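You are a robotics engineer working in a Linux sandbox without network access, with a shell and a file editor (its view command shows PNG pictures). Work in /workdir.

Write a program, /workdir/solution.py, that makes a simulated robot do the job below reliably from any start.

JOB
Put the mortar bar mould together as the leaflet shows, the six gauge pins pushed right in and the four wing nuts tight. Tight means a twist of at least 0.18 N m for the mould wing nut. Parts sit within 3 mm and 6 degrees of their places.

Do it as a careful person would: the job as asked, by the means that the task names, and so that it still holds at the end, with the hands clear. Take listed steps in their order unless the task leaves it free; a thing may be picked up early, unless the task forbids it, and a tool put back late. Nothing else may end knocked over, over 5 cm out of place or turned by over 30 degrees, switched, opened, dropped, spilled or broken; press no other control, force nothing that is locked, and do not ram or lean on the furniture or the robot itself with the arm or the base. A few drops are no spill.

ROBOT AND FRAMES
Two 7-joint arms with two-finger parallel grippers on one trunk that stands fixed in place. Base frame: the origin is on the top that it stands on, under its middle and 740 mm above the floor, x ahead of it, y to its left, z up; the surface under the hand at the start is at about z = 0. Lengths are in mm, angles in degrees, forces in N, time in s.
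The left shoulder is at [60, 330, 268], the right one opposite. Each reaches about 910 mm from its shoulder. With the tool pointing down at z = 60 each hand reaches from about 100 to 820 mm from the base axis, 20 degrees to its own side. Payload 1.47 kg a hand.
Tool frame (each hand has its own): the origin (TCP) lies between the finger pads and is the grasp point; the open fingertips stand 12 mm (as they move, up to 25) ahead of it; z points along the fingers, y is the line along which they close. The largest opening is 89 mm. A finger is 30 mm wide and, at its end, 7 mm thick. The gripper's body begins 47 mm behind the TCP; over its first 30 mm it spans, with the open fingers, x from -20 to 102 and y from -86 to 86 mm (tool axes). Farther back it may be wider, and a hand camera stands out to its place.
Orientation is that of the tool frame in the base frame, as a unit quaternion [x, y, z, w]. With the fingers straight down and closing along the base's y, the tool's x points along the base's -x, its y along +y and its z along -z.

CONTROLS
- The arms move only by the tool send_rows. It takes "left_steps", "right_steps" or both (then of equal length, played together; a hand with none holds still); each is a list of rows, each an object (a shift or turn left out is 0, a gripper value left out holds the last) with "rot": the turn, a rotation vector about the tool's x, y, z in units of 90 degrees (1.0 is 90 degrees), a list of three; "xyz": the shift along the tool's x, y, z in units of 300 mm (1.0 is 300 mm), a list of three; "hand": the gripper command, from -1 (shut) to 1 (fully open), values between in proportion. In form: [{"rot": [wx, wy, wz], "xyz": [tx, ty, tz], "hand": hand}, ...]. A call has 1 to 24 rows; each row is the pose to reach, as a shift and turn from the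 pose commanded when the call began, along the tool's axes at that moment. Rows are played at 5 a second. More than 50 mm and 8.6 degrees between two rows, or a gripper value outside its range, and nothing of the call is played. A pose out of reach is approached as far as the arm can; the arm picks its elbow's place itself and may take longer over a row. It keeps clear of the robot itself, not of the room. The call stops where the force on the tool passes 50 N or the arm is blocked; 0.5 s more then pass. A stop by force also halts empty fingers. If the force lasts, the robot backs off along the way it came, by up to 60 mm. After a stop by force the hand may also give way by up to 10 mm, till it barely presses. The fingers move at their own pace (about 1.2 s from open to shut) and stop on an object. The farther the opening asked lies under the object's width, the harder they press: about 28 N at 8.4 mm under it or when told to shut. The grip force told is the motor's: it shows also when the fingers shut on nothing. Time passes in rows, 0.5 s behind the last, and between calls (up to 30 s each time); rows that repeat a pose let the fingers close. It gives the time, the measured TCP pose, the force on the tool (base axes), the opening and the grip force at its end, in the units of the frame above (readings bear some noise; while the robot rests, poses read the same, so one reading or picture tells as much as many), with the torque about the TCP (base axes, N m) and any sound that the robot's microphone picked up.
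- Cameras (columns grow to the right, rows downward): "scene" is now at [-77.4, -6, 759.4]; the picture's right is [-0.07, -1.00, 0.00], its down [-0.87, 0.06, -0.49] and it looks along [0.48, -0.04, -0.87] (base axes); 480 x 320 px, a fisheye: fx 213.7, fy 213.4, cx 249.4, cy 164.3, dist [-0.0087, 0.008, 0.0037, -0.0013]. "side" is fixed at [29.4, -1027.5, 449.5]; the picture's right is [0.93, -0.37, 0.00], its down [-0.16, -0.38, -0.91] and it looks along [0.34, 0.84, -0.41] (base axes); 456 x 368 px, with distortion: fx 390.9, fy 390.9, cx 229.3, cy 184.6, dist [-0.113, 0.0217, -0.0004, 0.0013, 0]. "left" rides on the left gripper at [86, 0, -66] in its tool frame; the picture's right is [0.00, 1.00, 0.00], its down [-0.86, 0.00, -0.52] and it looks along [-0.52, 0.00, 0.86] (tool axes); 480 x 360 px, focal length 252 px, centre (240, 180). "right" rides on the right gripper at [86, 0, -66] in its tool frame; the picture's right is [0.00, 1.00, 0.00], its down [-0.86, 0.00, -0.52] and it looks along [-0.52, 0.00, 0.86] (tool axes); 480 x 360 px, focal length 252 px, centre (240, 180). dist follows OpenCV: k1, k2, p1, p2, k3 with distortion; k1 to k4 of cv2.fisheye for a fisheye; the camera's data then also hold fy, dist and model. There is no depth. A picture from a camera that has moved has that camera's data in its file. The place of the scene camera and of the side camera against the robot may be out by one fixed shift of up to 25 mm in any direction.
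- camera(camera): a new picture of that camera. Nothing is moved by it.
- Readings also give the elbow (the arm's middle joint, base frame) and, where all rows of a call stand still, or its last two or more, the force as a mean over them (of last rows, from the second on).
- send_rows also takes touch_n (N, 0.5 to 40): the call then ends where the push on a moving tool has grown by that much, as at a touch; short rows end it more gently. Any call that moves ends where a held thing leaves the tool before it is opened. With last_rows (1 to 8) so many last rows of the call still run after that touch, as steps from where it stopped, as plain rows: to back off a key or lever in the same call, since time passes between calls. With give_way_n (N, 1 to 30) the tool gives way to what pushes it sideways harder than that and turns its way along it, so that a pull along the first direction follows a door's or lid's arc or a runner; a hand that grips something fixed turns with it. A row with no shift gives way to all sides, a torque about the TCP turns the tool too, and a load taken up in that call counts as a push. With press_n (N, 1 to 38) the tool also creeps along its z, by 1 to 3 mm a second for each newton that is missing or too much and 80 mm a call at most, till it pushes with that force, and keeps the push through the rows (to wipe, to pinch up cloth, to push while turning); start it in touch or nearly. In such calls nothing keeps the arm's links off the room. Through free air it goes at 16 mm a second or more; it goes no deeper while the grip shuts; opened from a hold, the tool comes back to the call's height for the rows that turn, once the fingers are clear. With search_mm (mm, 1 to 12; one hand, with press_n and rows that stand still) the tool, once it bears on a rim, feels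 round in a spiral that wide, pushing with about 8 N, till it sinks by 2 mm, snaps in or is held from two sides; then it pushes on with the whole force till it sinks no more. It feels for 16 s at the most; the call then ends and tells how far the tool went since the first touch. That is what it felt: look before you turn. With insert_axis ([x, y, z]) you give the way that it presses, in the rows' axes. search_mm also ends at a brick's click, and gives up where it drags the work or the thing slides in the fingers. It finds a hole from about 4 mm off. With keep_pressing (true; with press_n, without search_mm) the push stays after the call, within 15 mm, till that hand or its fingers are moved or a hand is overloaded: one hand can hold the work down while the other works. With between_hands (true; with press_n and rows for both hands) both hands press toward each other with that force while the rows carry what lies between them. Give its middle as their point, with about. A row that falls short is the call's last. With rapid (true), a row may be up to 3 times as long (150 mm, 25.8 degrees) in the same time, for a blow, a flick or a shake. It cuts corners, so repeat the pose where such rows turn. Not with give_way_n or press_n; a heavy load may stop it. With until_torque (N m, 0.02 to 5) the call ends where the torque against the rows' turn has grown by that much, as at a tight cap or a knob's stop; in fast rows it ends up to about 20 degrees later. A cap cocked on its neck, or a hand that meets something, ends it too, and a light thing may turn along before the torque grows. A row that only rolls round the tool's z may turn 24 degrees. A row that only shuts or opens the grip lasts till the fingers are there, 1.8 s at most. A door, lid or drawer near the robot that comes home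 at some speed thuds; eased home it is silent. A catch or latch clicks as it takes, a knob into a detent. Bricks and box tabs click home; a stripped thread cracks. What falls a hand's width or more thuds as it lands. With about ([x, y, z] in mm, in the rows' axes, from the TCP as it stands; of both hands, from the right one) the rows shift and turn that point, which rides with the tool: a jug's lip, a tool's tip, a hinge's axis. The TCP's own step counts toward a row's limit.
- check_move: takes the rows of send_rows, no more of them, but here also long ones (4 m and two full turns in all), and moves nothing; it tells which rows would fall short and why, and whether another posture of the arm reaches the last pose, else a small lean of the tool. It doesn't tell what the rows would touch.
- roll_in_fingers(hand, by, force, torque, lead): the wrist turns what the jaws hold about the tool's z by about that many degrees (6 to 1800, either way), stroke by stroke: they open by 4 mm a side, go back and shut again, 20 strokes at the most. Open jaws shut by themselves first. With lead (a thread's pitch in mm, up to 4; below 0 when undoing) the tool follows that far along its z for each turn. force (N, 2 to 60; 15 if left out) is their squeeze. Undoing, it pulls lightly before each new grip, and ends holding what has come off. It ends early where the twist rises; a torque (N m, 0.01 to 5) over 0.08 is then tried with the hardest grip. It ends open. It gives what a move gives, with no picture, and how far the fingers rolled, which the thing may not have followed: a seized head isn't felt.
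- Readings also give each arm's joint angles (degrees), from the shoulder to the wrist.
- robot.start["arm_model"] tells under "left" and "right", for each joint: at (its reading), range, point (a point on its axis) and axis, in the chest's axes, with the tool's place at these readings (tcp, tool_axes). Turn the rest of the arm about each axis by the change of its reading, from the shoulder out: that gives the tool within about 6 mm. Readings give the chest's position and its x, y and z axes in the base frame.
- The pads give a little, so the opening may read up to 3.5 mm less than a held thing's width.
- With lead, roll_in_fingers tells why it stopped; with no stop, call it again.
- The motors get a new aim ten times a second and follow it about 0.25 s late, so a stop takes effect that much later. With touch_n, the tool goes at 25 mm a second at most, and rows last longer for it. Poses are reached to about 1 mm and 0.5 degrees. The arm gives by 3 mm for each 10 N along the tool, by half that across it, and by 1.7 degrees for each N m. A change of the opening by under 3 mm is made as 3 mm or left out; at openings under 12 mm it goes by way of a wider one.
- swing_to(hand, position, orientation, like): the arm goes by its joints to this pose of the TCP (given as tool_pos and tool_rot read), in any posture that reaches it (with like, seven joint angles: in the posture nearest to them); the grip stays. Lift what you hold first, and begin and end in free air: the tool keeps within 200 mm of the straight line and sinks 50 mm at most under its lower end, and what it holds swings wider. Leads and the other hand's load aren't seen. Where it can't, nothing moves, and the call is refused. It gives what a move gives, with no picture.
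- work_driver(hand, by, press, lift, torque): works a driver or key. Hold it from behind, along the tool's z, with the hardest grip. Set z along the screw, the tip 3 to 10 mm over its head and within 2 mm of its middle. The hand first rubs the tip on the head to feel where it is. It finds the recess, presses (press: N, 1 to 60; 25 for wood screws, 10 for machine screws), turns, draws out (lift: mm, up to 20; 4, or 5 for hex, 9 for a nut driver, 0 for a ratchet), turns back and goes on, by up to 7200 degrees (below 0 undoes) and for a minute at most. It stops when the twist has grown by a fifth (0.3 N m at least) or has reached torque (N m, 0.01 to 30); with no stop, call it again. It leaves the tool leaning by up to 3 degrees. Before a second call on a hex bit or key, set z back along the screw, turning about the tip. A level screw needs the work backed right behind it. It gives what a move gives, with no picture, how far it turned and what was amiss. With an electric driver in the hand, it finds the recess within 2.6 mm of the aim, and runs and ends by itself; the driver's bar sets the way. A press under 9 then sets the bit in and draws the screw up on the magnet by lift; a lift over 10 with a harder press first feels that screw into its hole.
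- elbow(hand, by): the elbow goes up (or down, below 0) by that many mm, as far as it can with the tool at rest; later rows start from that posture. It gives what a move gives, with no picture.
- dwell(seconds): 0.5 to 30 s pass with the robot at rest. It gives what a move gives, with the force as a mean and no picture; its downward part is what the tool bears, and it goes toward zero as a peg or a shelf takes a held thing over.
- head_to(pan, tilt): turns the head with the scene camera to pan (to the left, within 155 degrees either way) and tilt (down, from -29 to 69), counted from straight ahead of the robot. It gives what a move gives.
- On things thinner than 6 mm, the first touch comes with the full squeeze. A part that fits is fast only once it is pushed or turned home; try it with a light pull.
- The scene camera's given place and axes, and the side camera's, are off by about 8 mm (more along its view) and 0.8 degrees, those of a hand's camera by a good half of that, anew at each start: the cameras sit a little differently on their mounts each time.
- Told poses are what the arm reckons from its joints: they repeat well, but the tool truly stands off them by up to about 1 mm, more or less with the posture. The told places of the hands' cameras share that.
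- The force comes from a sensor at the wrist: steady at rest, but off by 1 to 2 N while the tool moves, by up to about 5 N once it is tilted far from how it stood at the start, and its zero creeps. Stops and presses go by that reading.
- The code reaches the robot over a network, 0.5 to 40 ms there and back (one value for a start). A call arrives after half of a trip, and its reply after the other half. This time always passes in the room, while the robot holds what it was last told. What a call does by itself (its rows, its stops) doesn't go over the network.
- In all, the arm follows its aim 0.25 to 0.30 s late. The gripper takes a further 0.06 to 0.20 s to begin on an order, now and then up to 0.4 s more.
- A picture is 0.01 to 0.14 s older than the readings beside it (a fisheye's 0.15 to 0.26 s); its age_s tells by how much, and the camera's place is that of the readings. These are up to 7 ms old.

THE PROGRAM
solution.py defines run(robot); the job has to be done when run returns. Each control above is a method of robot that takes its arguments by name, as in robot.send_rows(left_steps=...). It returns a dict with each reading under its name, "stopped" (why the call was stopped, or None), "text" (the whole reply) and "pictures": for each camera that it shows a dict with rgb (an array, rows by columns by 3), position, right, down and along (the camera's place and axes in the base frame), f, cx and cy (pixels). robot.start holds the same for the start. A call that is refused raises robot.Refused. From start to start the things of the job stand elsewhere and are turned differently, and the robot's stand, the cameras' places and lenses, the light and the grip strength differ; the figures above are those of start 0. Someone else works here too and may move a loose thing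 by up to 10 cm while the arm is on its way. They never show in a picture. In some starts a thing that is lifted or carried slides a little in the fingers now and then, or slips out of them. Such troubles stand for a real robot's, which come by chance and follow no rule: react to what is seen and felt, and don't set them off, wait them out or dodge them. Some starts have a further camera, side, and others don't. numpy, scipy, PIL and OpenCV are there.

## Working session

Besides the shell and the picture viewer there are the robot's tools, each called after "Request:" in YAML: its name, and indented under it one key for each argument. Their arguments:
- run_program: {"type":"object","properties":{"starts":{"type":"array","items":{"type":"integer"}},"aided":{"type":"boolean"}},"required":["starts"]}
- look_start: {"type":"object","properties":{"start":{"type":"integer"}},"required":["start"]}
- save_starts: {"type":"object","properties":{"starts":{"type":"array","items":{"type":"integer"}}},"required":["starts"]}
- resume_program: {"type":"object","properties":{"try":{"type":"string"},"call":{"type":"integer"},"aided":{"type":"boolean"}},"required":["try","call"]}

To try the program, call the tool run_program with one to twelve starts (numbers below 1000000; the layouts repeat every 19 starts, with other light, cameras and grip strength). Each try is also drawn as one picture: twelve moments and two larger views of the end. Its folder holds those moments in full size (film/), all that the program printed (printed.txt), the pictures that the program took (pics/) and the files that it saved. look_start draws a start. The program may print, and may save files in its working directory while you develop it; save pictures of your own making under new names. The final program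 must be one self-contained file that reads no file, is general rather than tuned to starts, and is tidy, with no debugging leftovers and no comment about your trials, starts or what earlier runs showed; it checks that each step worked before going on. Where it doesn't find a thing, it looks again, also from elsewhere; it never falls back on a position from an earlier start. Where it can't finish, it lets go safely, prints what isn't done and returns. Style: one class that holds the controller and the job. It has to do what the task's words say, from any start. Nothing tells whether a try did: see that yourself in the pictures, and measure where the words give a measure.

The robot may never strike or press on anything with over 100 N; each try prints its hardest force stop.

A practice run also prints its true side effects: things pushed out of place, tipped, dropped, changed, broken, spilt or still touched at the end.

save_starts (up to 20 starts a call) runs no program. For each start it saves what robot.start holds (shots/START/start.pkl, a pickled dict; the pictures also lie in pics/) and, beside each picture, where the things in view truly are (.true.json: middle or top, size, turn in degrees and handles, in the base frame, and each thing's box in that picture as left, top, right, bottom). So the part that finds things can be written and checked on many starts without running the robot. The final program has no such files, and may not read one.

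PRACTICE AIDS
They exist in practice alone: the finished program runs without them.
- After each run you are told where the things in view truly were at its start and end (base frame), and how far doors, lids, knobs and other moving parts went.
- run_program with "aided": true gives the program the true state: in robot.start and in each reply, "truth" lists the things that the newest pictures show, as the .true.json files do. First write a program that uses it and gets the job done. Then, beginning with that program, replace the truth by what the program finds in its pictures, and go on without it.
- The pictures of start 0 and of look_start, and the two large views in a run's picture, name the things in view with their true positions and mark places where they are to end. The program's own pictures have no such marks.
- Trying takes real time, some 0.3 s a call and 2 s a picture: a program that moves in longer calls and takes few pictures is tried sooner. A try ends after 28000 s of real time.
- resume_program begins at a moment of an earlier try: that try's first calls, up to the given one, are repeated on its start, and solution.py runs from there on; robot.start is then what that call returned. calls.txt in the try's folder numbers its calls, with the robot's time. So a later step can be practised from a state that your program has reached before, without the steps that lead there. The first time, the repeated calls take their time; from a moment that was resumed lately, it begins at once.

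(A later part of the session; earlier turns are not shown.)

View /workdir/pics/scenes0.png

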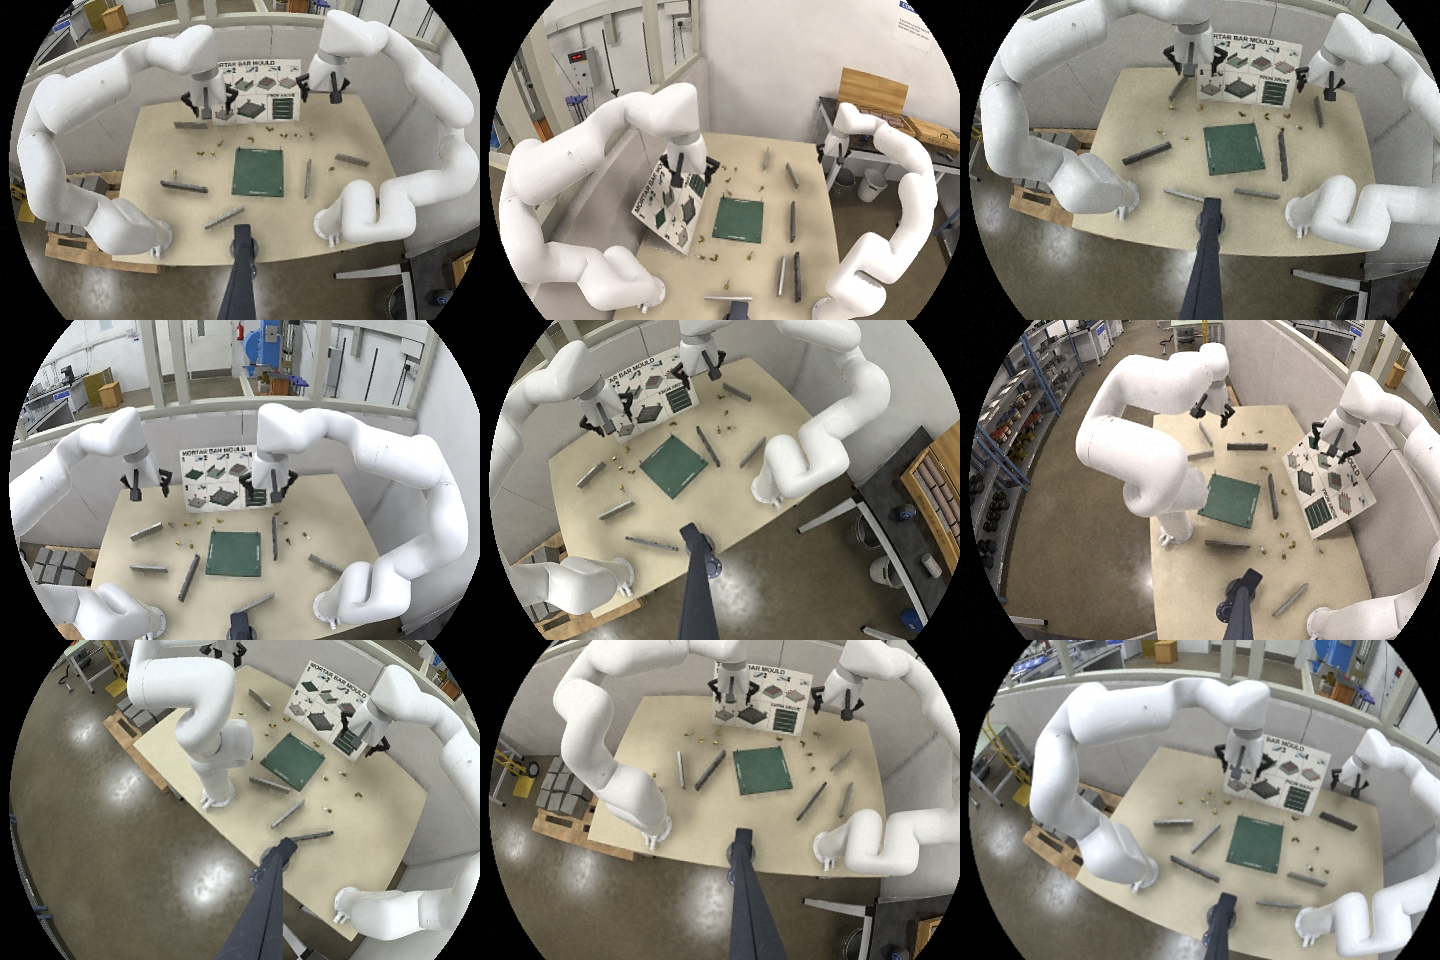

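View /workdir/pics/leaf.png

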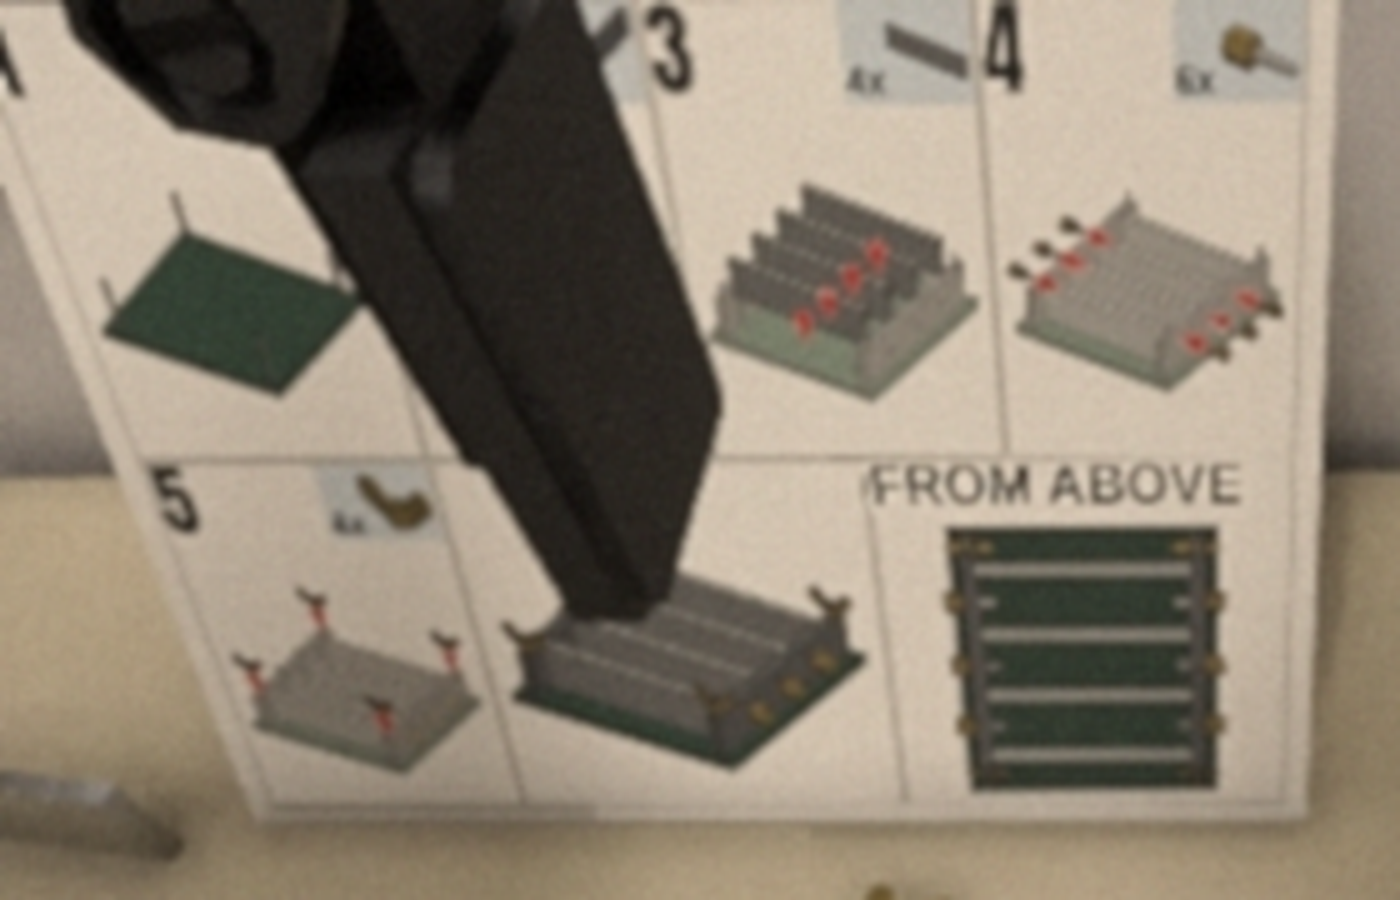

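```bash
mkdir -p /workdir/dev && cd /workdir && cat > dev/lib0.py <<'E'
import numpy as np, pickle, time
from scipy.spatial.transform import Rotation as Rot
CAM=np.array([86.,0,-66]); 
def unit(v):
    v=np.asarray(v,float); return v/np.linalg.norm(v)
def down(yaw,pitch=0):
    "tool x has azimuth yaw; pitch>0 leans fingers toward -x of the tool (camera goes up)"
    a=np.radians(yaw); x=np.array([np.cos(a),np.sin(a),0]); z=np.array([0,0,-1.]); R=np.column_stack([x,np.cross(z,x),z])
    return R@Rot.from_euler('y',pitch,degrees=True).as_matrix()
class X:
    def __init__(s,robot):
        s.r=robot; s.last=robot.start; s.log=[]; s.truth={}
        s.note(robot.start)
    def note(s,o):
        s.last=o
        if o.get('truth'): s.tr=o['truth']
        return o
    def pose(s,h):
        return np.array(s.last[h+'_tool_pos'],float),Rot.from_quat(s.last[h+'_tool_rot']).as_matrix()
    def rows(s,h,poses,hand=None,**k):
        p0,R0=s.pose(h); rows=[]
        for p,R in poses:
            row={'xyz':list(map(float,R0.T@(p-p0)/300)),'rot':list(map(float,Rot.from_matrix(R0.T@R).as_rotvec(degrees=True)/90))}
            if hand is not None: row['hand']=hand
            rows.append(row)
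        o=s.note(s.r.send_rows(**{h+'_steps':rows},**k))
        return o
    def move(s,h,p,R=None,step=40,astep=8,hand=None,hold=0,**k):
        p=np.asarray(p,float)
        while True:
            p0,R0=s.pose(h)
            if R is None: R=R0
            w=Rot.from_matrix(R0.T@R).as_rotvec()
            n=max(1,int(np.ceil(max(np.linalg.norm(p-p0)/step,np.degrees(np.linalg.norm(w))/astep))))
            m=min(n,24-hold)
            ps=[(p0+(p-p0)*i/n,R0@Rot.from_rotvec(w*i/n).as_matrix()) for i in range(1,m+1)]
            o=s.rows(h,ps+[ps[-1]]*hold,hand,**k)
            if m==n or o['stopped']: break
        p1,R1=s.pose(h)
        print('move',h,np.round(p,1),'err',np.round(p1-p,1),np.round(Rot.from_matrix(R1@R.T).as_rotvec(degrees=True),2),'F',o[h+'_ft_force'],'w',o[h+'_width'],o['stopped'] or '',list(o.get('pictures',{})))
        return o
    def swing(s,h,p,R,**k):
        try: o=s.note(s.r.swing_to(hand=h,position=list(map(float,p)),orientation=list(map(float,Rot.from_matrix(R).as_quat())),**k))
        except s.r.Refused as e:
            print('refused',e); return None
        print('swing',h,o[h+'_tool_pos'],o[h+'_joint angles'],o['stopped'])
        return o
    def grip(s,h,w,n=1,**k):
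        o=s.note(s.r.send_rows(**{h+'_steps':[{'hand':float(np.clip(w/44.5-1,-1,1))}]*n},**k))
        print('grip',h,w,o[h+'_width'],o[h+'_grip_force'],o[h+'_ft_force'],o['stopped'])
        return o
    def pic(s,c,name):
        o=s.r.camera(camera=c); p=o['pictures'][c]
        s.log.append((name,c,p,{k:v for k,v in s.last.items() if k not in('pictures','text','arm_model')},o.get('truth')))
        pickle.dump(s.log,open('log.pkl','wb'))
        return p
E
cat > dev/e1.py <<'E'
def run(robot):
    x=X(robot)
    print(robot.start['truth'][:2]); print([a for a in dir(robot) if not a.startswith('_')])
    t=time.time()
    o=x.move('right',[300,-400,300]); print(o['text']); print(o.keys(),time.time()-t)
    t=time.time()
    o=robot.camera(camera='left'); print(o['text'],o.keys(),time.time()-t)
    x.move('left',[350,-60,200]); x.pic('left','base')
    x.move('left',[380,-60,300],down(180,-35)); x.pic('left','leaf')
    x.move('left',[420,-60,330],down(180,-35)); x.pic('left','leaf')
    x.move('left',[350,-60,200],down(180))
    x.move('left',[350,-80,100]); x.pic('left','base')
    x.move('left',[400,120,100]); x.pic('left','nut')
    x.move('left',[421,162,40]); x.pic('left','nut')
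    x.move('left',[408,101,30]); x.pic('left','pin')
    x.move('left',[408,101,100]);
    x.move('left',[260,227,100],down(168)); x.pic('left','plate')
    x.move('left',[240,227,65],down(168)); x.pic('left','plate')
    x.move('left',[240,227,165],down(168));
    x.swing('left',[270,227,165],down(-12)); x.pic('left','plate')
    x.move('left',[280,227,65],down(-12)); x.pic('left','plate')
    x.move('left',[280,227,165],down(-12));
    x.move('left',[478,-64,165],down(-12)); 
    x.move('left',[478,-64,40],down(-12)); x.pic('left','nut')
    x.move('left',[478,-64,140],down(-12));
    o=robot.check_move(left_steps=[{'xyz':[0,0,0],'rot':[0,0,2.2]}]); print(o)
E
cat dev/lib0.py dev/e1.py > solution.py
```

```text
(no output)
```

Request:
run_program:
  starts: [0]
  aided: true

```text
start 0: the program ran to its end; ended at 31 s after 33 calls; force stops 0; side effects: none; picture: runs/002_start0/film.png
truly, at the start (base frame, mm): mould base middle [313.0, -81.0, 33.0], turned 82.0 degrees; end plate middle [260.0, 227.0, 20.0], turned -12.0 degrees; gauge pin middle [326.0, 273.0, 7.0], turned -171.0 degrees; gauge pin middle [471.0, 72.0, 7.0], turned -44.0 degrees; gauge pin middle [408.0, 101.0, 7.0], turned -147.0 degrees; mould wall middle [123.0, 64.0, 20.0], turned 114.0 degrees; mould wall middle [579.0, 220.0, 20.0], turned 80.0 degrees; end plate middle [135.0, -508.0, 20.0], turned 166.0 degrees; gauge pin middle [295.0, -392.0, 7.0], turned 110.0 degrees; gauge pin middle [484.0, -285.0, 7.0], turned -114.0 degrees; gauge pin middle [476.0, -349.0, 7.0], turned 177.0 degrees; mould wall middle [325.0, -512.0, 20.0], turned 71.0 degrees; mould wall middle [258.0, -277.0, 20.0], turned -16.0 degrees; mould wing nut middle [478.0, -64.0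, 6.0], turned -139.0 degrees; mould wing nut middle [421.0, 162.0, 11.0], turned -93.0 degrees; mould wing nut middle [489.0, -218.0, 6.0], turned 91.0 degrees
truly, at the end (base frame, mm): mould base middle [313.0, -81.0, 33.0], turned 82.0 degrees; end plate middle [260.0, 227.0, 20.0], turned -12.0 degrees; gauge pin middle [326.0, 273.0, 7.0], turned -171.0 degrees; gauge pin middle [471.0, 72.0, 7.0], turned -44.0 degrees; gauge pin middle [408.0, 101.0, 7.0], turned -147.0 degrees; mould wall middle [123.0, 64.0, 20.0], turned 114.0 degrees; mould wall middle [579.0, 220.0, 20.0], turned 80.0 degrees; end plate middle [135.0, -508.0, 20.0], turned 166.0 degrees; gauge pin middle [295.0, -392.0, 7.0], turned 110.0 degrees; gauge pin middle [484.0, -285.0, 7.0], turned -114.0 degrees; gauge pin middle [476.0, -349.0, 7.0], turned 177.0 degrees; mould wall middle [325.0, -512.0, 20.0], turned 71.0 degrees; mould wall middle [258.0, -277.0, 20.0], turned -16.0 degrees; mould wing nut middle [478.0, -64.0, 6.0], turned -139.0 degrees; mould wing nut middle [489.0, -218.0, 6.0], turned 91.0 degrees; mould wing nut middle [532.0, -156.0, 6.0], turned 75.0 degrees
 88.8  []
move left [478. -64.  40.] err [-0.1  1.3  0.3] [ 0.1  -0.13  0.07] F [0.0, 0.0, 0.2] w 88.8  []
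move left [478. -64. 140.] err [-0.4 -1.   0.1] [-0.09  0.24  0.07] F [-0.3, -0.2, 0.2] w 88.8  []
{'stopped': None, 'text': 'every row is in reach', 'every row is in reach': '', 'truth': [{'name': 'mould base', 'centre': [313.0, -81.0, 33.0], 'size': [204.0, 216.0, 65.0], 'yaw': 82.0, 'tilt': 0, 'foot_top_z': [0.0, 65.0]}, {'name': 'end plate', 'centre': [260.0, 227.0, 20.0], 'size': [12.0, 200.0, 40.0], 'yaw': -12.0, 'tilt': 0, 'foot_top_z': [0.0, 40.0]}, {'name': 'gauge pin', 'centre': [326.0, 273.0, 7.0], 'size': [40.0, 16.0, 14.0], 'yaw': -171.0, 'tilt': 0, 'foot_top_z': [0.0, 14.0]}, {'name': 'gauge pin', 'centre': [471.0, 72.0, 7.0], 'size': [40.0, 16.0, 14.0], 'yaw': -44.0, 'tilt': 0, 'foot_top_z': [0.0, 14.0]}, {'name': 'gauge pin', 'centre': [408.0, 101.0, 7.0], 'size': [40.0, 16.0, 14.0], 'yaw': -147.0, 'tilt': 0, 'foot_top_z': [0.0, 14.0]}, {'name': 'mould wall', 'centre': [123.0, 64.0, 20.0], 'size': [165.0, 10.0, 40.0], 'yaw': 114.0, 'tilt': 0, 'foot_top_z': [0.0, 40.0]}, {'name': 'mould wall', 'centre': [579.0, 220.0, 20.0], 'size': [165.0, 10.0, 40.0], 'yaw': 80.0, 'tilt': 0, 'foot_top_z': [0.0, 40.0]}, {'name': 'end plate', 'centre': [135.0, -508.0, 20.0], 'size': [12.0, 200.0, 40.0], 'yaw': 166.0, 'tilt': 0, 'foot_top_z': [0.0, 40.0]}, {'name': 'gauge pin', 'centre': [295.0, -392.0, 7.0], 'size': [40.0, 16.0, 14.0], 'yaw': 110.0, 'tilt': 0, 'foot_top_z': [0.0, 14.0]}, {'name': 'gauge pin', 'centre': [484.0, -285.0, 7.0], 'size': [40.0, 16.0, 14.0], 'yaw': -114.0, 'tilt': 0, 'foot_top_z': [0.0, 14.0]}, {'name': 'gauge pin', 'centre': [476.0, -349.0, 7.0], 'size': [40.0, 16.0, 14.0], 'yaw': 177.0, 'tilt': 0, 'foot_top_z': [0.0, 14.0]}, {'name': 'mould wall', 'centre': [325.0, -512.0, 20.0], 'size': [165.0, 10.0, 40.0], 'yaw': 71.0, 'tilt': 0, 'foot_top_z':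 [0.0, 40.0]}, {'name': 'mould wall', 'centre': [258.0, -277.0, 20.0], 'size': [165.0, 10.0, 40.0], 'yaw': -16.0, 'tilt': 0, 'foot_top_z': [0.0, 40.0]}, {'name': 'mould wing nut', 'centre': [478.0, -64.0, 6.0], 'size': [36.0, 12.0, 21.0], 'yaw': -139.0, 'tilt': 90, 'foot_top_z': [0.0, 12.0]}, {'name': 'mould wing nut', 'centre': [489.0, -218.0, 6.0], 'size': [36.0, 12.0, 21.0], 'yaw': 91.0, 'tilt': 90, 'foot_top_z': [0.0, 12.0]}, {'name': 'mould wing nut', 'centre': [532.0, -156.0, 6.0], 'size': [36.0, 12.0, 21.0], 'yaw': 75.0, 'tilt': 90, 'foot_top_z': [0.0, 12.0]}], 'pictures': {}}
```

```bash
cd /workdir; ls runs/002_start0 runs/002_start0/pics; cut -c1-260 runs/002_start0/printed.txt | head -100; cat runs/002_start0/calls.txt | head -20 | cut -c1-200
cat > dev/sheet.py <<'E'
import sys,pickle,numpy as np,cv2
from PIL import Image
def sheet(ims,out,cols=3,scale=1,labels=None):
    ims=[cv2.resize(np.ascontiguousarray(i),None,fx=scale,fy=scale,interpolation=cv2.INTER_CUBIC) for i in ims]
    H=max(i.shape[0] for i in ims);W=max(i.shape[1] for i in ims)
    rows=(len(ims)+cols-1)//cols
    S=np.zeros((rows*H,cols*W,3),np.uint8)
    for k,i in enumerate(ims):
        if i.ndim==2: i=np.dstack([i]*3)
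        i=i.copy()
        if labels: cv2.putText(i,str(labels[k]),(3,14),0,0.5,(255,0,0),1)
        S[k//cols*H:k//cols*H+i.shape[0],k%cols*W:k%cols*W+i.shape[1]]=i
    Image.fromarray(S).save(out)
if __name__=='__main__':
    L=pickle.load(open(sys.argv[1]+'/log.pkl','rb'))
    idx=eval(sys.argv[2]) if len(sys.argv)>2 and sys.argv[2]!='all' else range(len(L))
    sheet([L[i][2]['rgb'] for i in idx],'/workdir/pics/s.png',int(sys.argv[3]) if len(sys.argv)>3 else 3,float(sys.argv[4]) if len(sys.argv)>4 else 1,[f'{i} {L[i][0]}' for i in idx])
E
python3 dev/sheet.py runs/002_start0
```

```text
runs/002_start0:
calls.txt
film
film.png
log.pkl
pics
printed.txt
solution.py

runs/002_start0/pics:
000_left.json
000_left.png
000_right.json
000_right.png
000_scene.json
000_scene.png
000_side.json
000_side.png
002_left.json
002_left.png
004_left.json
004_left.png
006_left.json
006_left.png
009_left.json
009_left.png
012_left.json
012_left.png
015_left.json
015_left.png
017_left.json
017_left.png
019_left.json
019_left.png
023_left.json
023_left.png
025_left.json
025_left.png
029_left.json
029_left.png
031_left.json
031_left.png
036_left.json
036_left.png
[{'name': 'mould base', 'centre': [313.0, -81.0, 33.0], 'size': [204.0, 216.0, 65.0], 'yaw': 82.0, 'tilt': 0, 'foot_top_z': [0.0, 65.0]}, {'name': 'end plate', 'centre': [260.0, 227.0, 20.0], 'size': [12.0, 200.0, 40.0], 'yaw': -12.0, 'tilt': 0, 'foot_top_z': 
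['Refused', 'start']
move right [ 300. -400.  300.] err [ 0.1  0.2 -0.5] [ 0.23 -0.11  0.11] F [-0.3, 0.2, 0.1] w 88.8  []
t: 1.6
left_tool_pos: [385.6, 67.5, 302.6]
left_tool_rot: [0.001, 1.0, 0.0, 0.0]
left_ft_force: [0.1, -0.2, 0.0]
left_wrist_torque: [0.03, 0.01, -0.01]
left_width: 88.8
left_grip_force: 0.0
left_joint angles: [39.9, -11.8, -0.9, 117.1, -0.2, 74.6, -141.0]
left_elbow: [54.1, 335.8, 566.1]
right_tool_pos: [300.1, -399.8, 299.5]
right_tool_rot: [0.0, 1.0, 0.0, 0.0]
right_ft_force: [-0.3, 0.2, 0.1]
right_wrist_torque: [-0.04, -0.05, 0.0]
right_width: 88.8
right_grip_force: 0.0
right_joint angles: [56.1, -70.7, -37.9, 139.0, -36.7, 103.9, -148.4]
right_elbow: [-59.9, -566.0, 404.0]
right joints allow a turn about the tool's z of: [360.0, -80.0]
chest position: [-0.1, -0.1, 268.0]
chest axes: [[1.0, -0.0001, 0.0], [0.0001, 1.0, 0.0], [0.0, 0.0, 1.0]]
head pan, tilt: [-4.2, 61.0]
dict_keys(['stopped', 'text', 't', 'left_tool_pos', 'left_tool_rot', 'left_ft_force', 'left_wrist_torque', 'left_width', 'left_grip_force', 'left_joint angles', 'left_elbow', 'right_tool_pos', 'right_tool_rot', 'right_ft_force', 'right_wrist_torque', 'right_wi
taken dict_keys(['stopped', 'text', 'taken', 'truth', 'pictures']) 0.39262866973876953
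move left [350. -60. 200.] err [ 0.3 -1.   0.3] [ 0.11 -0.    0.11] F [0.1, -0.3, 0.4] w 88.8  []
move left [380. -60. 300.] err [0.2 1.2 0.3] [-0.07 -0.02 -0.14] F [0.1, 0.3, 0.4] w 88.8  []
move left [420. -60. 330.] err [ 0.1  0.2 -0.8] [-0.04  0.09 -0.25] F [-0.1, -0.2, 0.3] w 88.8  []
move left [350. -60. 200.] err [-0.6 -0.4 -0.1] [-0.11  0.    0.34] F [0.0, 0.3, 0.2] w 88.8  []
move left [350. -80. 100.] err [0.  0.  0.1] [ 0.   -0.11  0.  ] F [0.0, -0.6, 0.5] w 88.8  []
move left [400. 120. 100.] err [ 1.1 -0.8  0.6] [0. 0. 0.] F [-0.2, -0.2, 0.1] w 88.8  []
move left [421. 162.  40.] err [-0.7  0.  -0.3] [-0.11  0.11 -0.  ] F [0.1, 0.0, 0.4] w 88.8  []
move left [408. 101.  30.] err [ 0.   0.8 -0.1] [ 0.11 -0.11  0.  ] F [0.0, 0.1, 0.3] w 88.8  []
move left [408. 101. 100.] err [-0.4  0.9  0.3] [-0.11 -0.11  0.  ] F [0.3, -0.3, 0.0] w 88.8  []
move left [260. 227. 100.] err [ 0.6 -0.9  0. ] [ 0.47  0.07 -0.06] F [0.2, 0.0, 0.1] w 88.8  []
move left [240. 227.  65.] err [-0.5  0.6  1.1] [-0.1   0.13 -0.05] F [0.1, -0.3, 0.6] w 88.8  []
move left [240. 227. 165.] err [ 0.2  0.4 -0.3] [-0.13 -0.1   0.07] F [-0.2, -0.2, -0.1] w 88.8  []
swing left [270.5, 227.1, 165.3] [-33.2, -74.4, 50.5, 161.0, 48.0, 86.9, -30.8] None
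move left [280. 227.  65.] err [-0.7  0.   0.1] [ 0.14  0.22 -0.06] F [0.0, 0.0, 0.2] w 88.8  []
move left [280. 227. 165.] err [-0.1 -0.3 -0.5] [-0.38 -0.31  0.07] F [-0.1, -0.2, 0.0] w 88.8  []
move left [478. -64. 165.] err [ 0.3 -0.2 -1.1] [ 0.1  -0.13 -0.05] F [-0.1, 0.0, 0.0] w 88.8  []
move left [478. -64.  40.] err [-0.1  1.3  0.3] [ 0.1  -0.13  0.07] F [0.0, 0.0, 0.2] w 88.8  []
move left [478. -64. 140.] err [-0.4 -1.   0.1] [-0.09  0.24  0.07] F [-0.3, -0.2, 0.2] w 88.8  []
{'stopped': None, 'text': 'every row is in reach', 'every row is in reach': '', 'truth': [{'name': 'mould base', 'centre': [313.0, -81.0, 33.0], 'size': [204.0, 216.0, 65.0], 'yaw': 82.0, 'tilt': 0, 'foot_top_z': [0.0, 65.0]}, {'name': 'end plate', 'centre': [
1 1.6 s send_rows
2 1.6 s camera
3 3.1 s send_rows
4 3.2 s camera
5 4.7 s send_rows
6 4.7 s camera
7 5.7 s send_rows
8 5.7 s camera
9 7.4 s send_rows
10 8.5 s send_rows
11 8.6 s camera
12 11.1 s send_rows
13 11.1 s camera
14 12.2 s send_rows
15 12.2 s camera
16 14.0 s send_rows
17 14.0 s camera
18 15.0 s send_rows
19 16.7 s send_rows
20 16.7 s camera
```

View /workdir/pics/s.png

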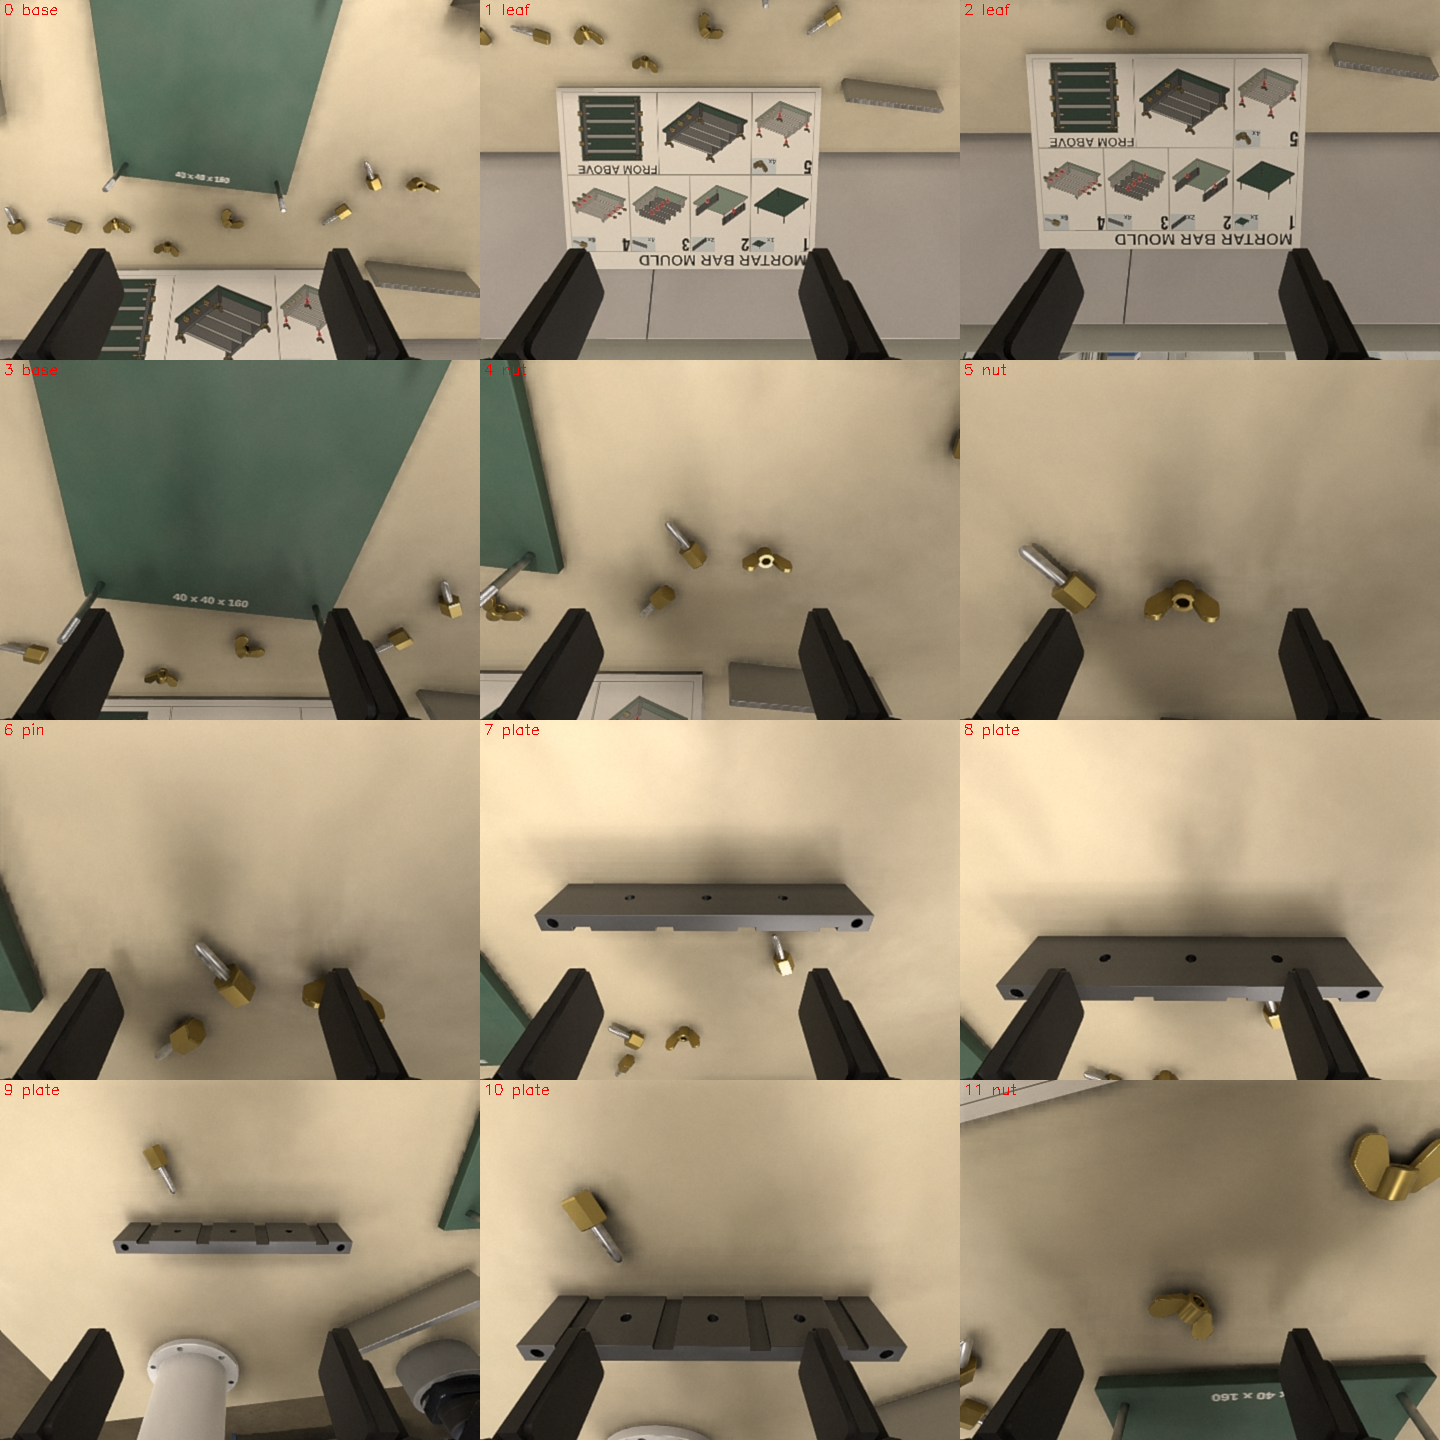

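```bash
cd /workdir; python3 - <<'E'
import pickle,sys,numpy as np
sys.path.insert(0,'dev')
from sheet import sheet
L=pickle.load(open('runs/002_start0/log.pkl','rb'))
sheet([L[2][2]['rgb'][45:255,60:355][::-1,::-1]],'pics/s.png',1,4.5)
sheet([L[5][2]['rgb'][170:280,50:280],L[6][2]['rgb'][200:360,130:360],L[11][2]['rgb'][30:140,250:480],L[11][2]['rgb'][170:280,110:340],L[10][2]['rgb'][95:295,30:260],L[3][2]['rgb'][160:360,0:230]],'pics/s2.png',2,3)
E
```

```text
(no output)
```

View /workdir/pics/s.png

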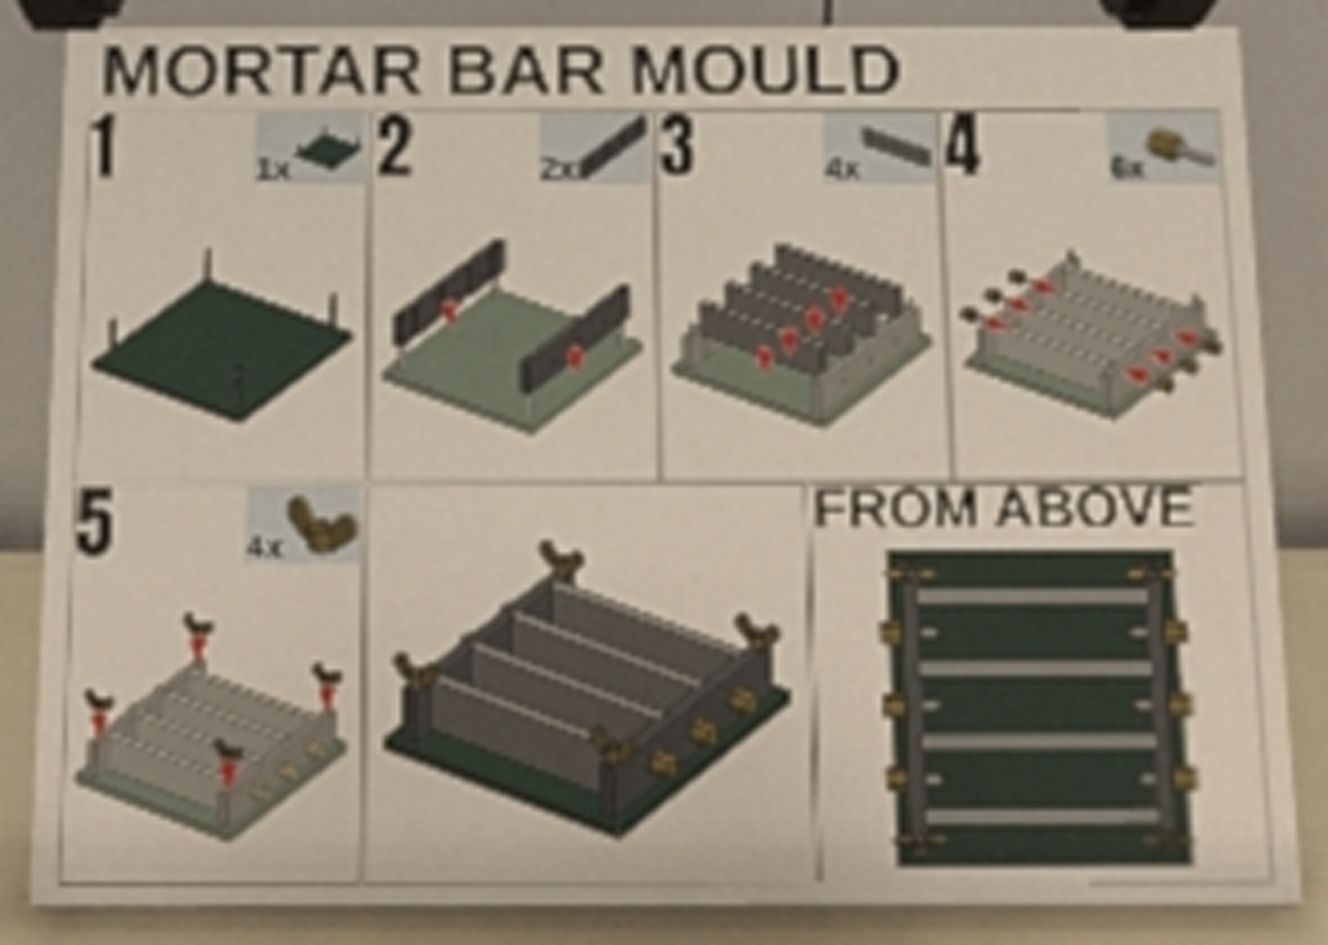

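View /workdir/pics/s2.png

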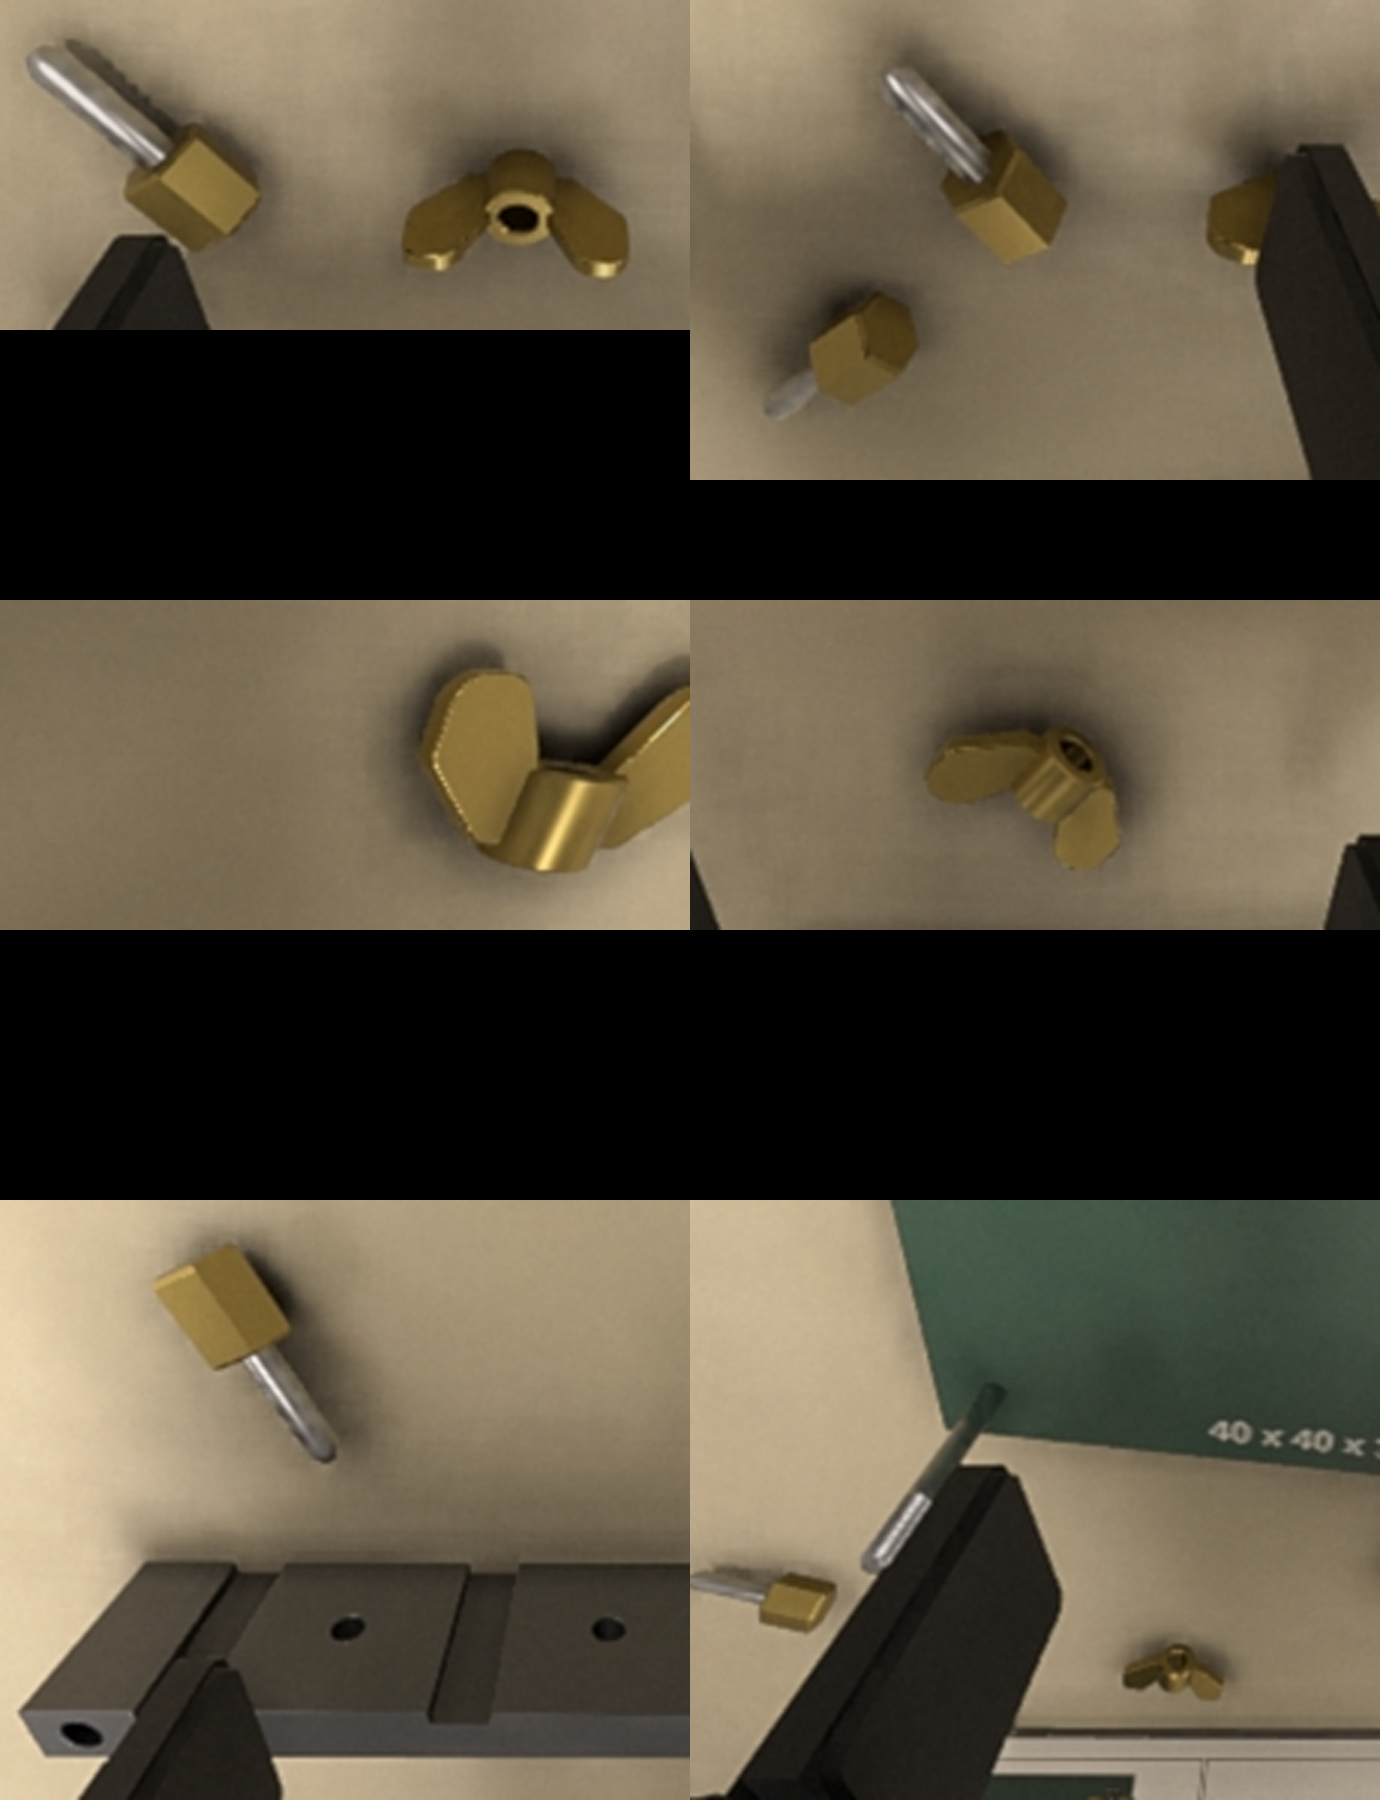

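```bash
cd /workdir; cat > dev/e2.py <<'E'
def run(robot):
    x=X(robot); T=time.time()
    x.move('right',[300,-450,300])
    h='left'
    x.move(h,[380,280,100])
    for d in [(0,0,0),(0,0,0),(.3,0,0),(.3,0,0),(.3,0,0),(-.3,0,0),(-.3,0,0),(-.3,0,0),(0,.5,0),(0,.5,0),(0,-1,0),(0,0,.5),(0,0,.5),(0,0,-1),(3,0,0),(-3,0,0),(10,0,0),(-10,0,0),(0,0,30),(0,0,-30),(0,0,30),(0,0,-30)]:
        p0,R0=x.pose(h); o=x.rows(h,[(p0+np.array(d),R0)]); p1,R1=x.pose(h)
        print('small',d,np.round(p1-p0,1),np.round(Rot.from_matrix(R1@R0.T).as_rotvec(degrees=True),2),o['t'],round(time.time()-T,1))
    o=x.note(robot.dwell(seconds=2)); print(o['left_tool_pos'],p1)
    x.move(h,[420,330,50],down(180))
    for w in (89,60,40,25,14,0):
        x.grip(h,w); x.pic(h,'fing%d'%w)
        o=x.move(h,[420,330,5],step=3,touch_n=3); print('touch',w,o['left_width'],o['left_tool_pos'],o['left_ft_force'],o['stopped'],o['t'],round(time.time()-T,1))
        x.move(h,[420,330,50])
    x.grip(h,89)
    x.move(h,[350,0,200])
    c=np.array([313,-81,10.])
    for yaw,pitch,d in [(180,0,200),(135,10,170),(90,20,200),(45,0,150),(0,0,200),(0,0,120),(-45,20,200),(-90,0,170),(-90,-15,250)]:
        R=down(yaw,pitch); look=R@np.array([-.52,0,.856]); cam=c-look*(d+90); p=cam-R@CAM
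        az=np.degrees(np.arctan2(p[1]-330,p[0]-60)); j7=(az-yaw+180)%360-180
        if x.swing(h,p,R,like=[-az,10,0,100,0,90,-j7]): x.pic(h,'cal')
        print(x.last['t'],round(time.time()-T,1))
    x.move(h,[300,330,300])
    p=robot.camera(camera='scene')
    x.note(robot.head_to(pan=0,tilt=69)); x.pic('scene','scene')
    x.note(robot.head_to(pan=60,tilt=50)); x.pic('scene','scene')
E
cat dev/lib0.py dev/e2.py > solution.py
```

```text
(no output)
```

Request:
run_program:
  starts: [0]

```text
start 0: the program ran to its end; ended at 86 s after 76 calls; force stops 0; side effects: none; picture: runs/003_start0/film.png
truly, at the start (base frame, mm): mould base middle [313.0, -81.0, 33.0], turned 82.0 degrees; end plate middle [260.0, 227.0, 20.0], turned -12.0 degrees; gauge pin middle [326.0, 273.0, 7.0], turned -171.0 degrees; gauge pin middle [471.0, 72.0, 7.0], turned -44.0 degrees; gauge pin middle [408.0, 101.0, 7.0], turned -147.0 degrees; mould wall middle [123.0, 64.0, 20.0], turned 114.0 degrees; mould wall middle [579.0, 220.0, 20.0], turned 80.0 degrees; end plate middle [135.0, -508.0, 20.0], turned 166.0 degrees; gauge pin middle [295.0, -392.0, 7.0], turned 110.0 degrees; gauge pin middle [484.0, -285.0, 7.0], turned -114.0 degrees; gauge pin middle [476.0, -349.0, 7.0], turned 177.0 degrees; mould wall middle [325.0, -512.0, 20.0], turned 71.0 degrees; mould wall middle [258.0, -277.0, 20.0], turned -16.0 degrees; mould wing nut middle [478.0, -64.0, 6.0], turned -139.0 degrees; mould wing nut middle [421.0, 162.0, 11.0], turned -93.0 degrees; mould wing nut middle [489.0, -218.0, 6.0], turned 91.0 degrees
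truly, at the end (base frame, mm): mould base middle [313.0, -81.0, 33.0], turned 82.0 degrees; end plate middle [260.0, 227.0, 20.0], turned -12.0 degrees; gauge pin middle [326.0, 273.0, 7.0], turned -171.0 degrees; gauge pin middle [471.0, 72.0, 7.0], turned -44.0 degrees; gauge pin middle [408.0, 101.0, 7.0], turned -147.0 degrees; mould wall middle [123.0, 64.0, 20.0], turned 114.0 degrees; mould wall middle [579.0, 220.0, 20.0], turned 80.0 degrees; end plate middle [135.0, -508.0, 20.0], turned 166.0 degrees; gauge pin middle [295.0, -392.0, 7.0], turned 110.0 degrees; gauge pin middle [484.0, -285.0, 7.0], turned -114.0 degrees; gauge pin middle [476.0, -349.0, 7.0], turned 177.0 degrees; mould wall middle [325.0, -512.0, 20.0], turned 71.0 degrees; mould wall middle [258.0, -277.0, 20.0], turned -16.0 degrees; mould wing nut middle [478.0, -64.0, 6.0], turned -139.0 degrees; mould wing nut middle [421.0, 162.0, 11.0], turned -93.0 degrees; mould wing nut middle [489.0, -218.0, 6.0], turned 91.0 degrees
ed; the commanded pose now lies on the row's line, as far along as the tool got 43.7 43.3
move left [420. 330.  50.] err [-0.8 -0.3 -0.3] [ 0.11 -0.11 -0.11] F [0.0, 0.0, 0.1] w 24.8  []
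grip left 14 14.0 0.0 [-0.2, 0.0, 0.0] None
move left [420. 330.   5.] err [ 0.  -0.2 20.5] [0. 0. 0.] F [-0.4, 0.2, 0.8] w 14.0 stopped in row 10 (left hand): the force on the tool changed by as much as was asked; the commanded pose now lies on the row's line, as far along as the tool got []
touch 14 14.0 [420.0, 329.8, 25.5] [-0.4, 0.2, 0.8] stopped in row 10 (left hand): the force on the tool changed by as much as was asked; the commanded pose now lies on the row's line, as far along as the tool got 48.0 47.5
move left [420. 330.  50.] err [-0.5  0.8 -0.5] [-0.   -0.11 -0.  ] F [0.0, -0.1, 0.2] w 14.0  []
grip left 0 0.0 22.8 [-0.1, -0.1, 0.0] None
move left [420. 330.   5.] err [ 0.4  0.5 19.6] [-0.    0.11  0.11] F [-0.4, 0.0, 0.8] w 0.0 stopped in row 10 (left hand): the force on the tool changed by as much as was asked; the commanded pose now lies on the row's line, as far along as the tool got []
touch 0 0.0 [420.4, 330.5, 24.6] [-0.4, 0.0, 0.8] stopped in row 10 (left hand): the force on the tool changed by as much as was asked; the commanded pose now lies on the row's line, as far along as the tool got 52.5 52.5
move left [420. 330.  50.] err [-0.4 -0.5 -0.1] [ 0.   -0.11 -0.11] F [0.0, 0.2, 0.2] w 0.0  []
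grip left 89 88.3 0.1 [-0.3, 0.0, 0.1] None
move left [350.   0. 200.] err [ 2.4 -0.2  1.5] [-0.    0.11  0.34] F [-0.3, -0.1, 0.2] w 88.3  []
swing left [247.8, -81.7, 192.0] [72.5, -0.9, -7.0, 124.2, -0.1, 56.8, -114.6] None
60.2 60.4
swing left [298.3, -65.6, 173.0] [37.4, 9.8, 21.7, 113.6, -1.4, 67.0, -165.2] None
61.9 62.5
swing left [313.2, -82.6, 203.5] [63.4, 18.2, -0.6, 96.1, -8.7, 83.6, 155.1] None
68.9 69.2
swing left [340.6, -54.0, 149.8] [57.6, 6.5, -3.9, 122.9, 0.8, 50.6, 98.3] None
70.8 71.3
swing left [378.0, -81.3, 192.0] [52.9, 11.3, -0.7, 109.0, 0.2, 59.7, 52.1] None
72.5 73.3
swing left [336.5, -81.1, 124.0] [79.6, 13.5, -24.6, 119.7, 7.6, 48.4, 50.6] None
73.7 74.7
swing left [311.8, -80.2, 202.9] [105.5, -10.6, -45.0, 135.8, -22.7, 34.3, 31.6] None
75.1 76.7
swing left [313.4, -129.9, 166.5] [32.3, 16.1, 31.4, 109.7, -10.0, 56.8, -21.8] None
77.3 79.1
swing left [312.5, -226.4, 203.4] [71.2, 45.4, -6.4, 53.7, -1.6, 94.7, -23.7] None
79.2 81.3
move left [300. 330. 300.] err [ 1.4 -0.8  0.1] [-0.08  0.08  0.01] F [-0.6, 0.2, 0.3] w 88.3  []
```

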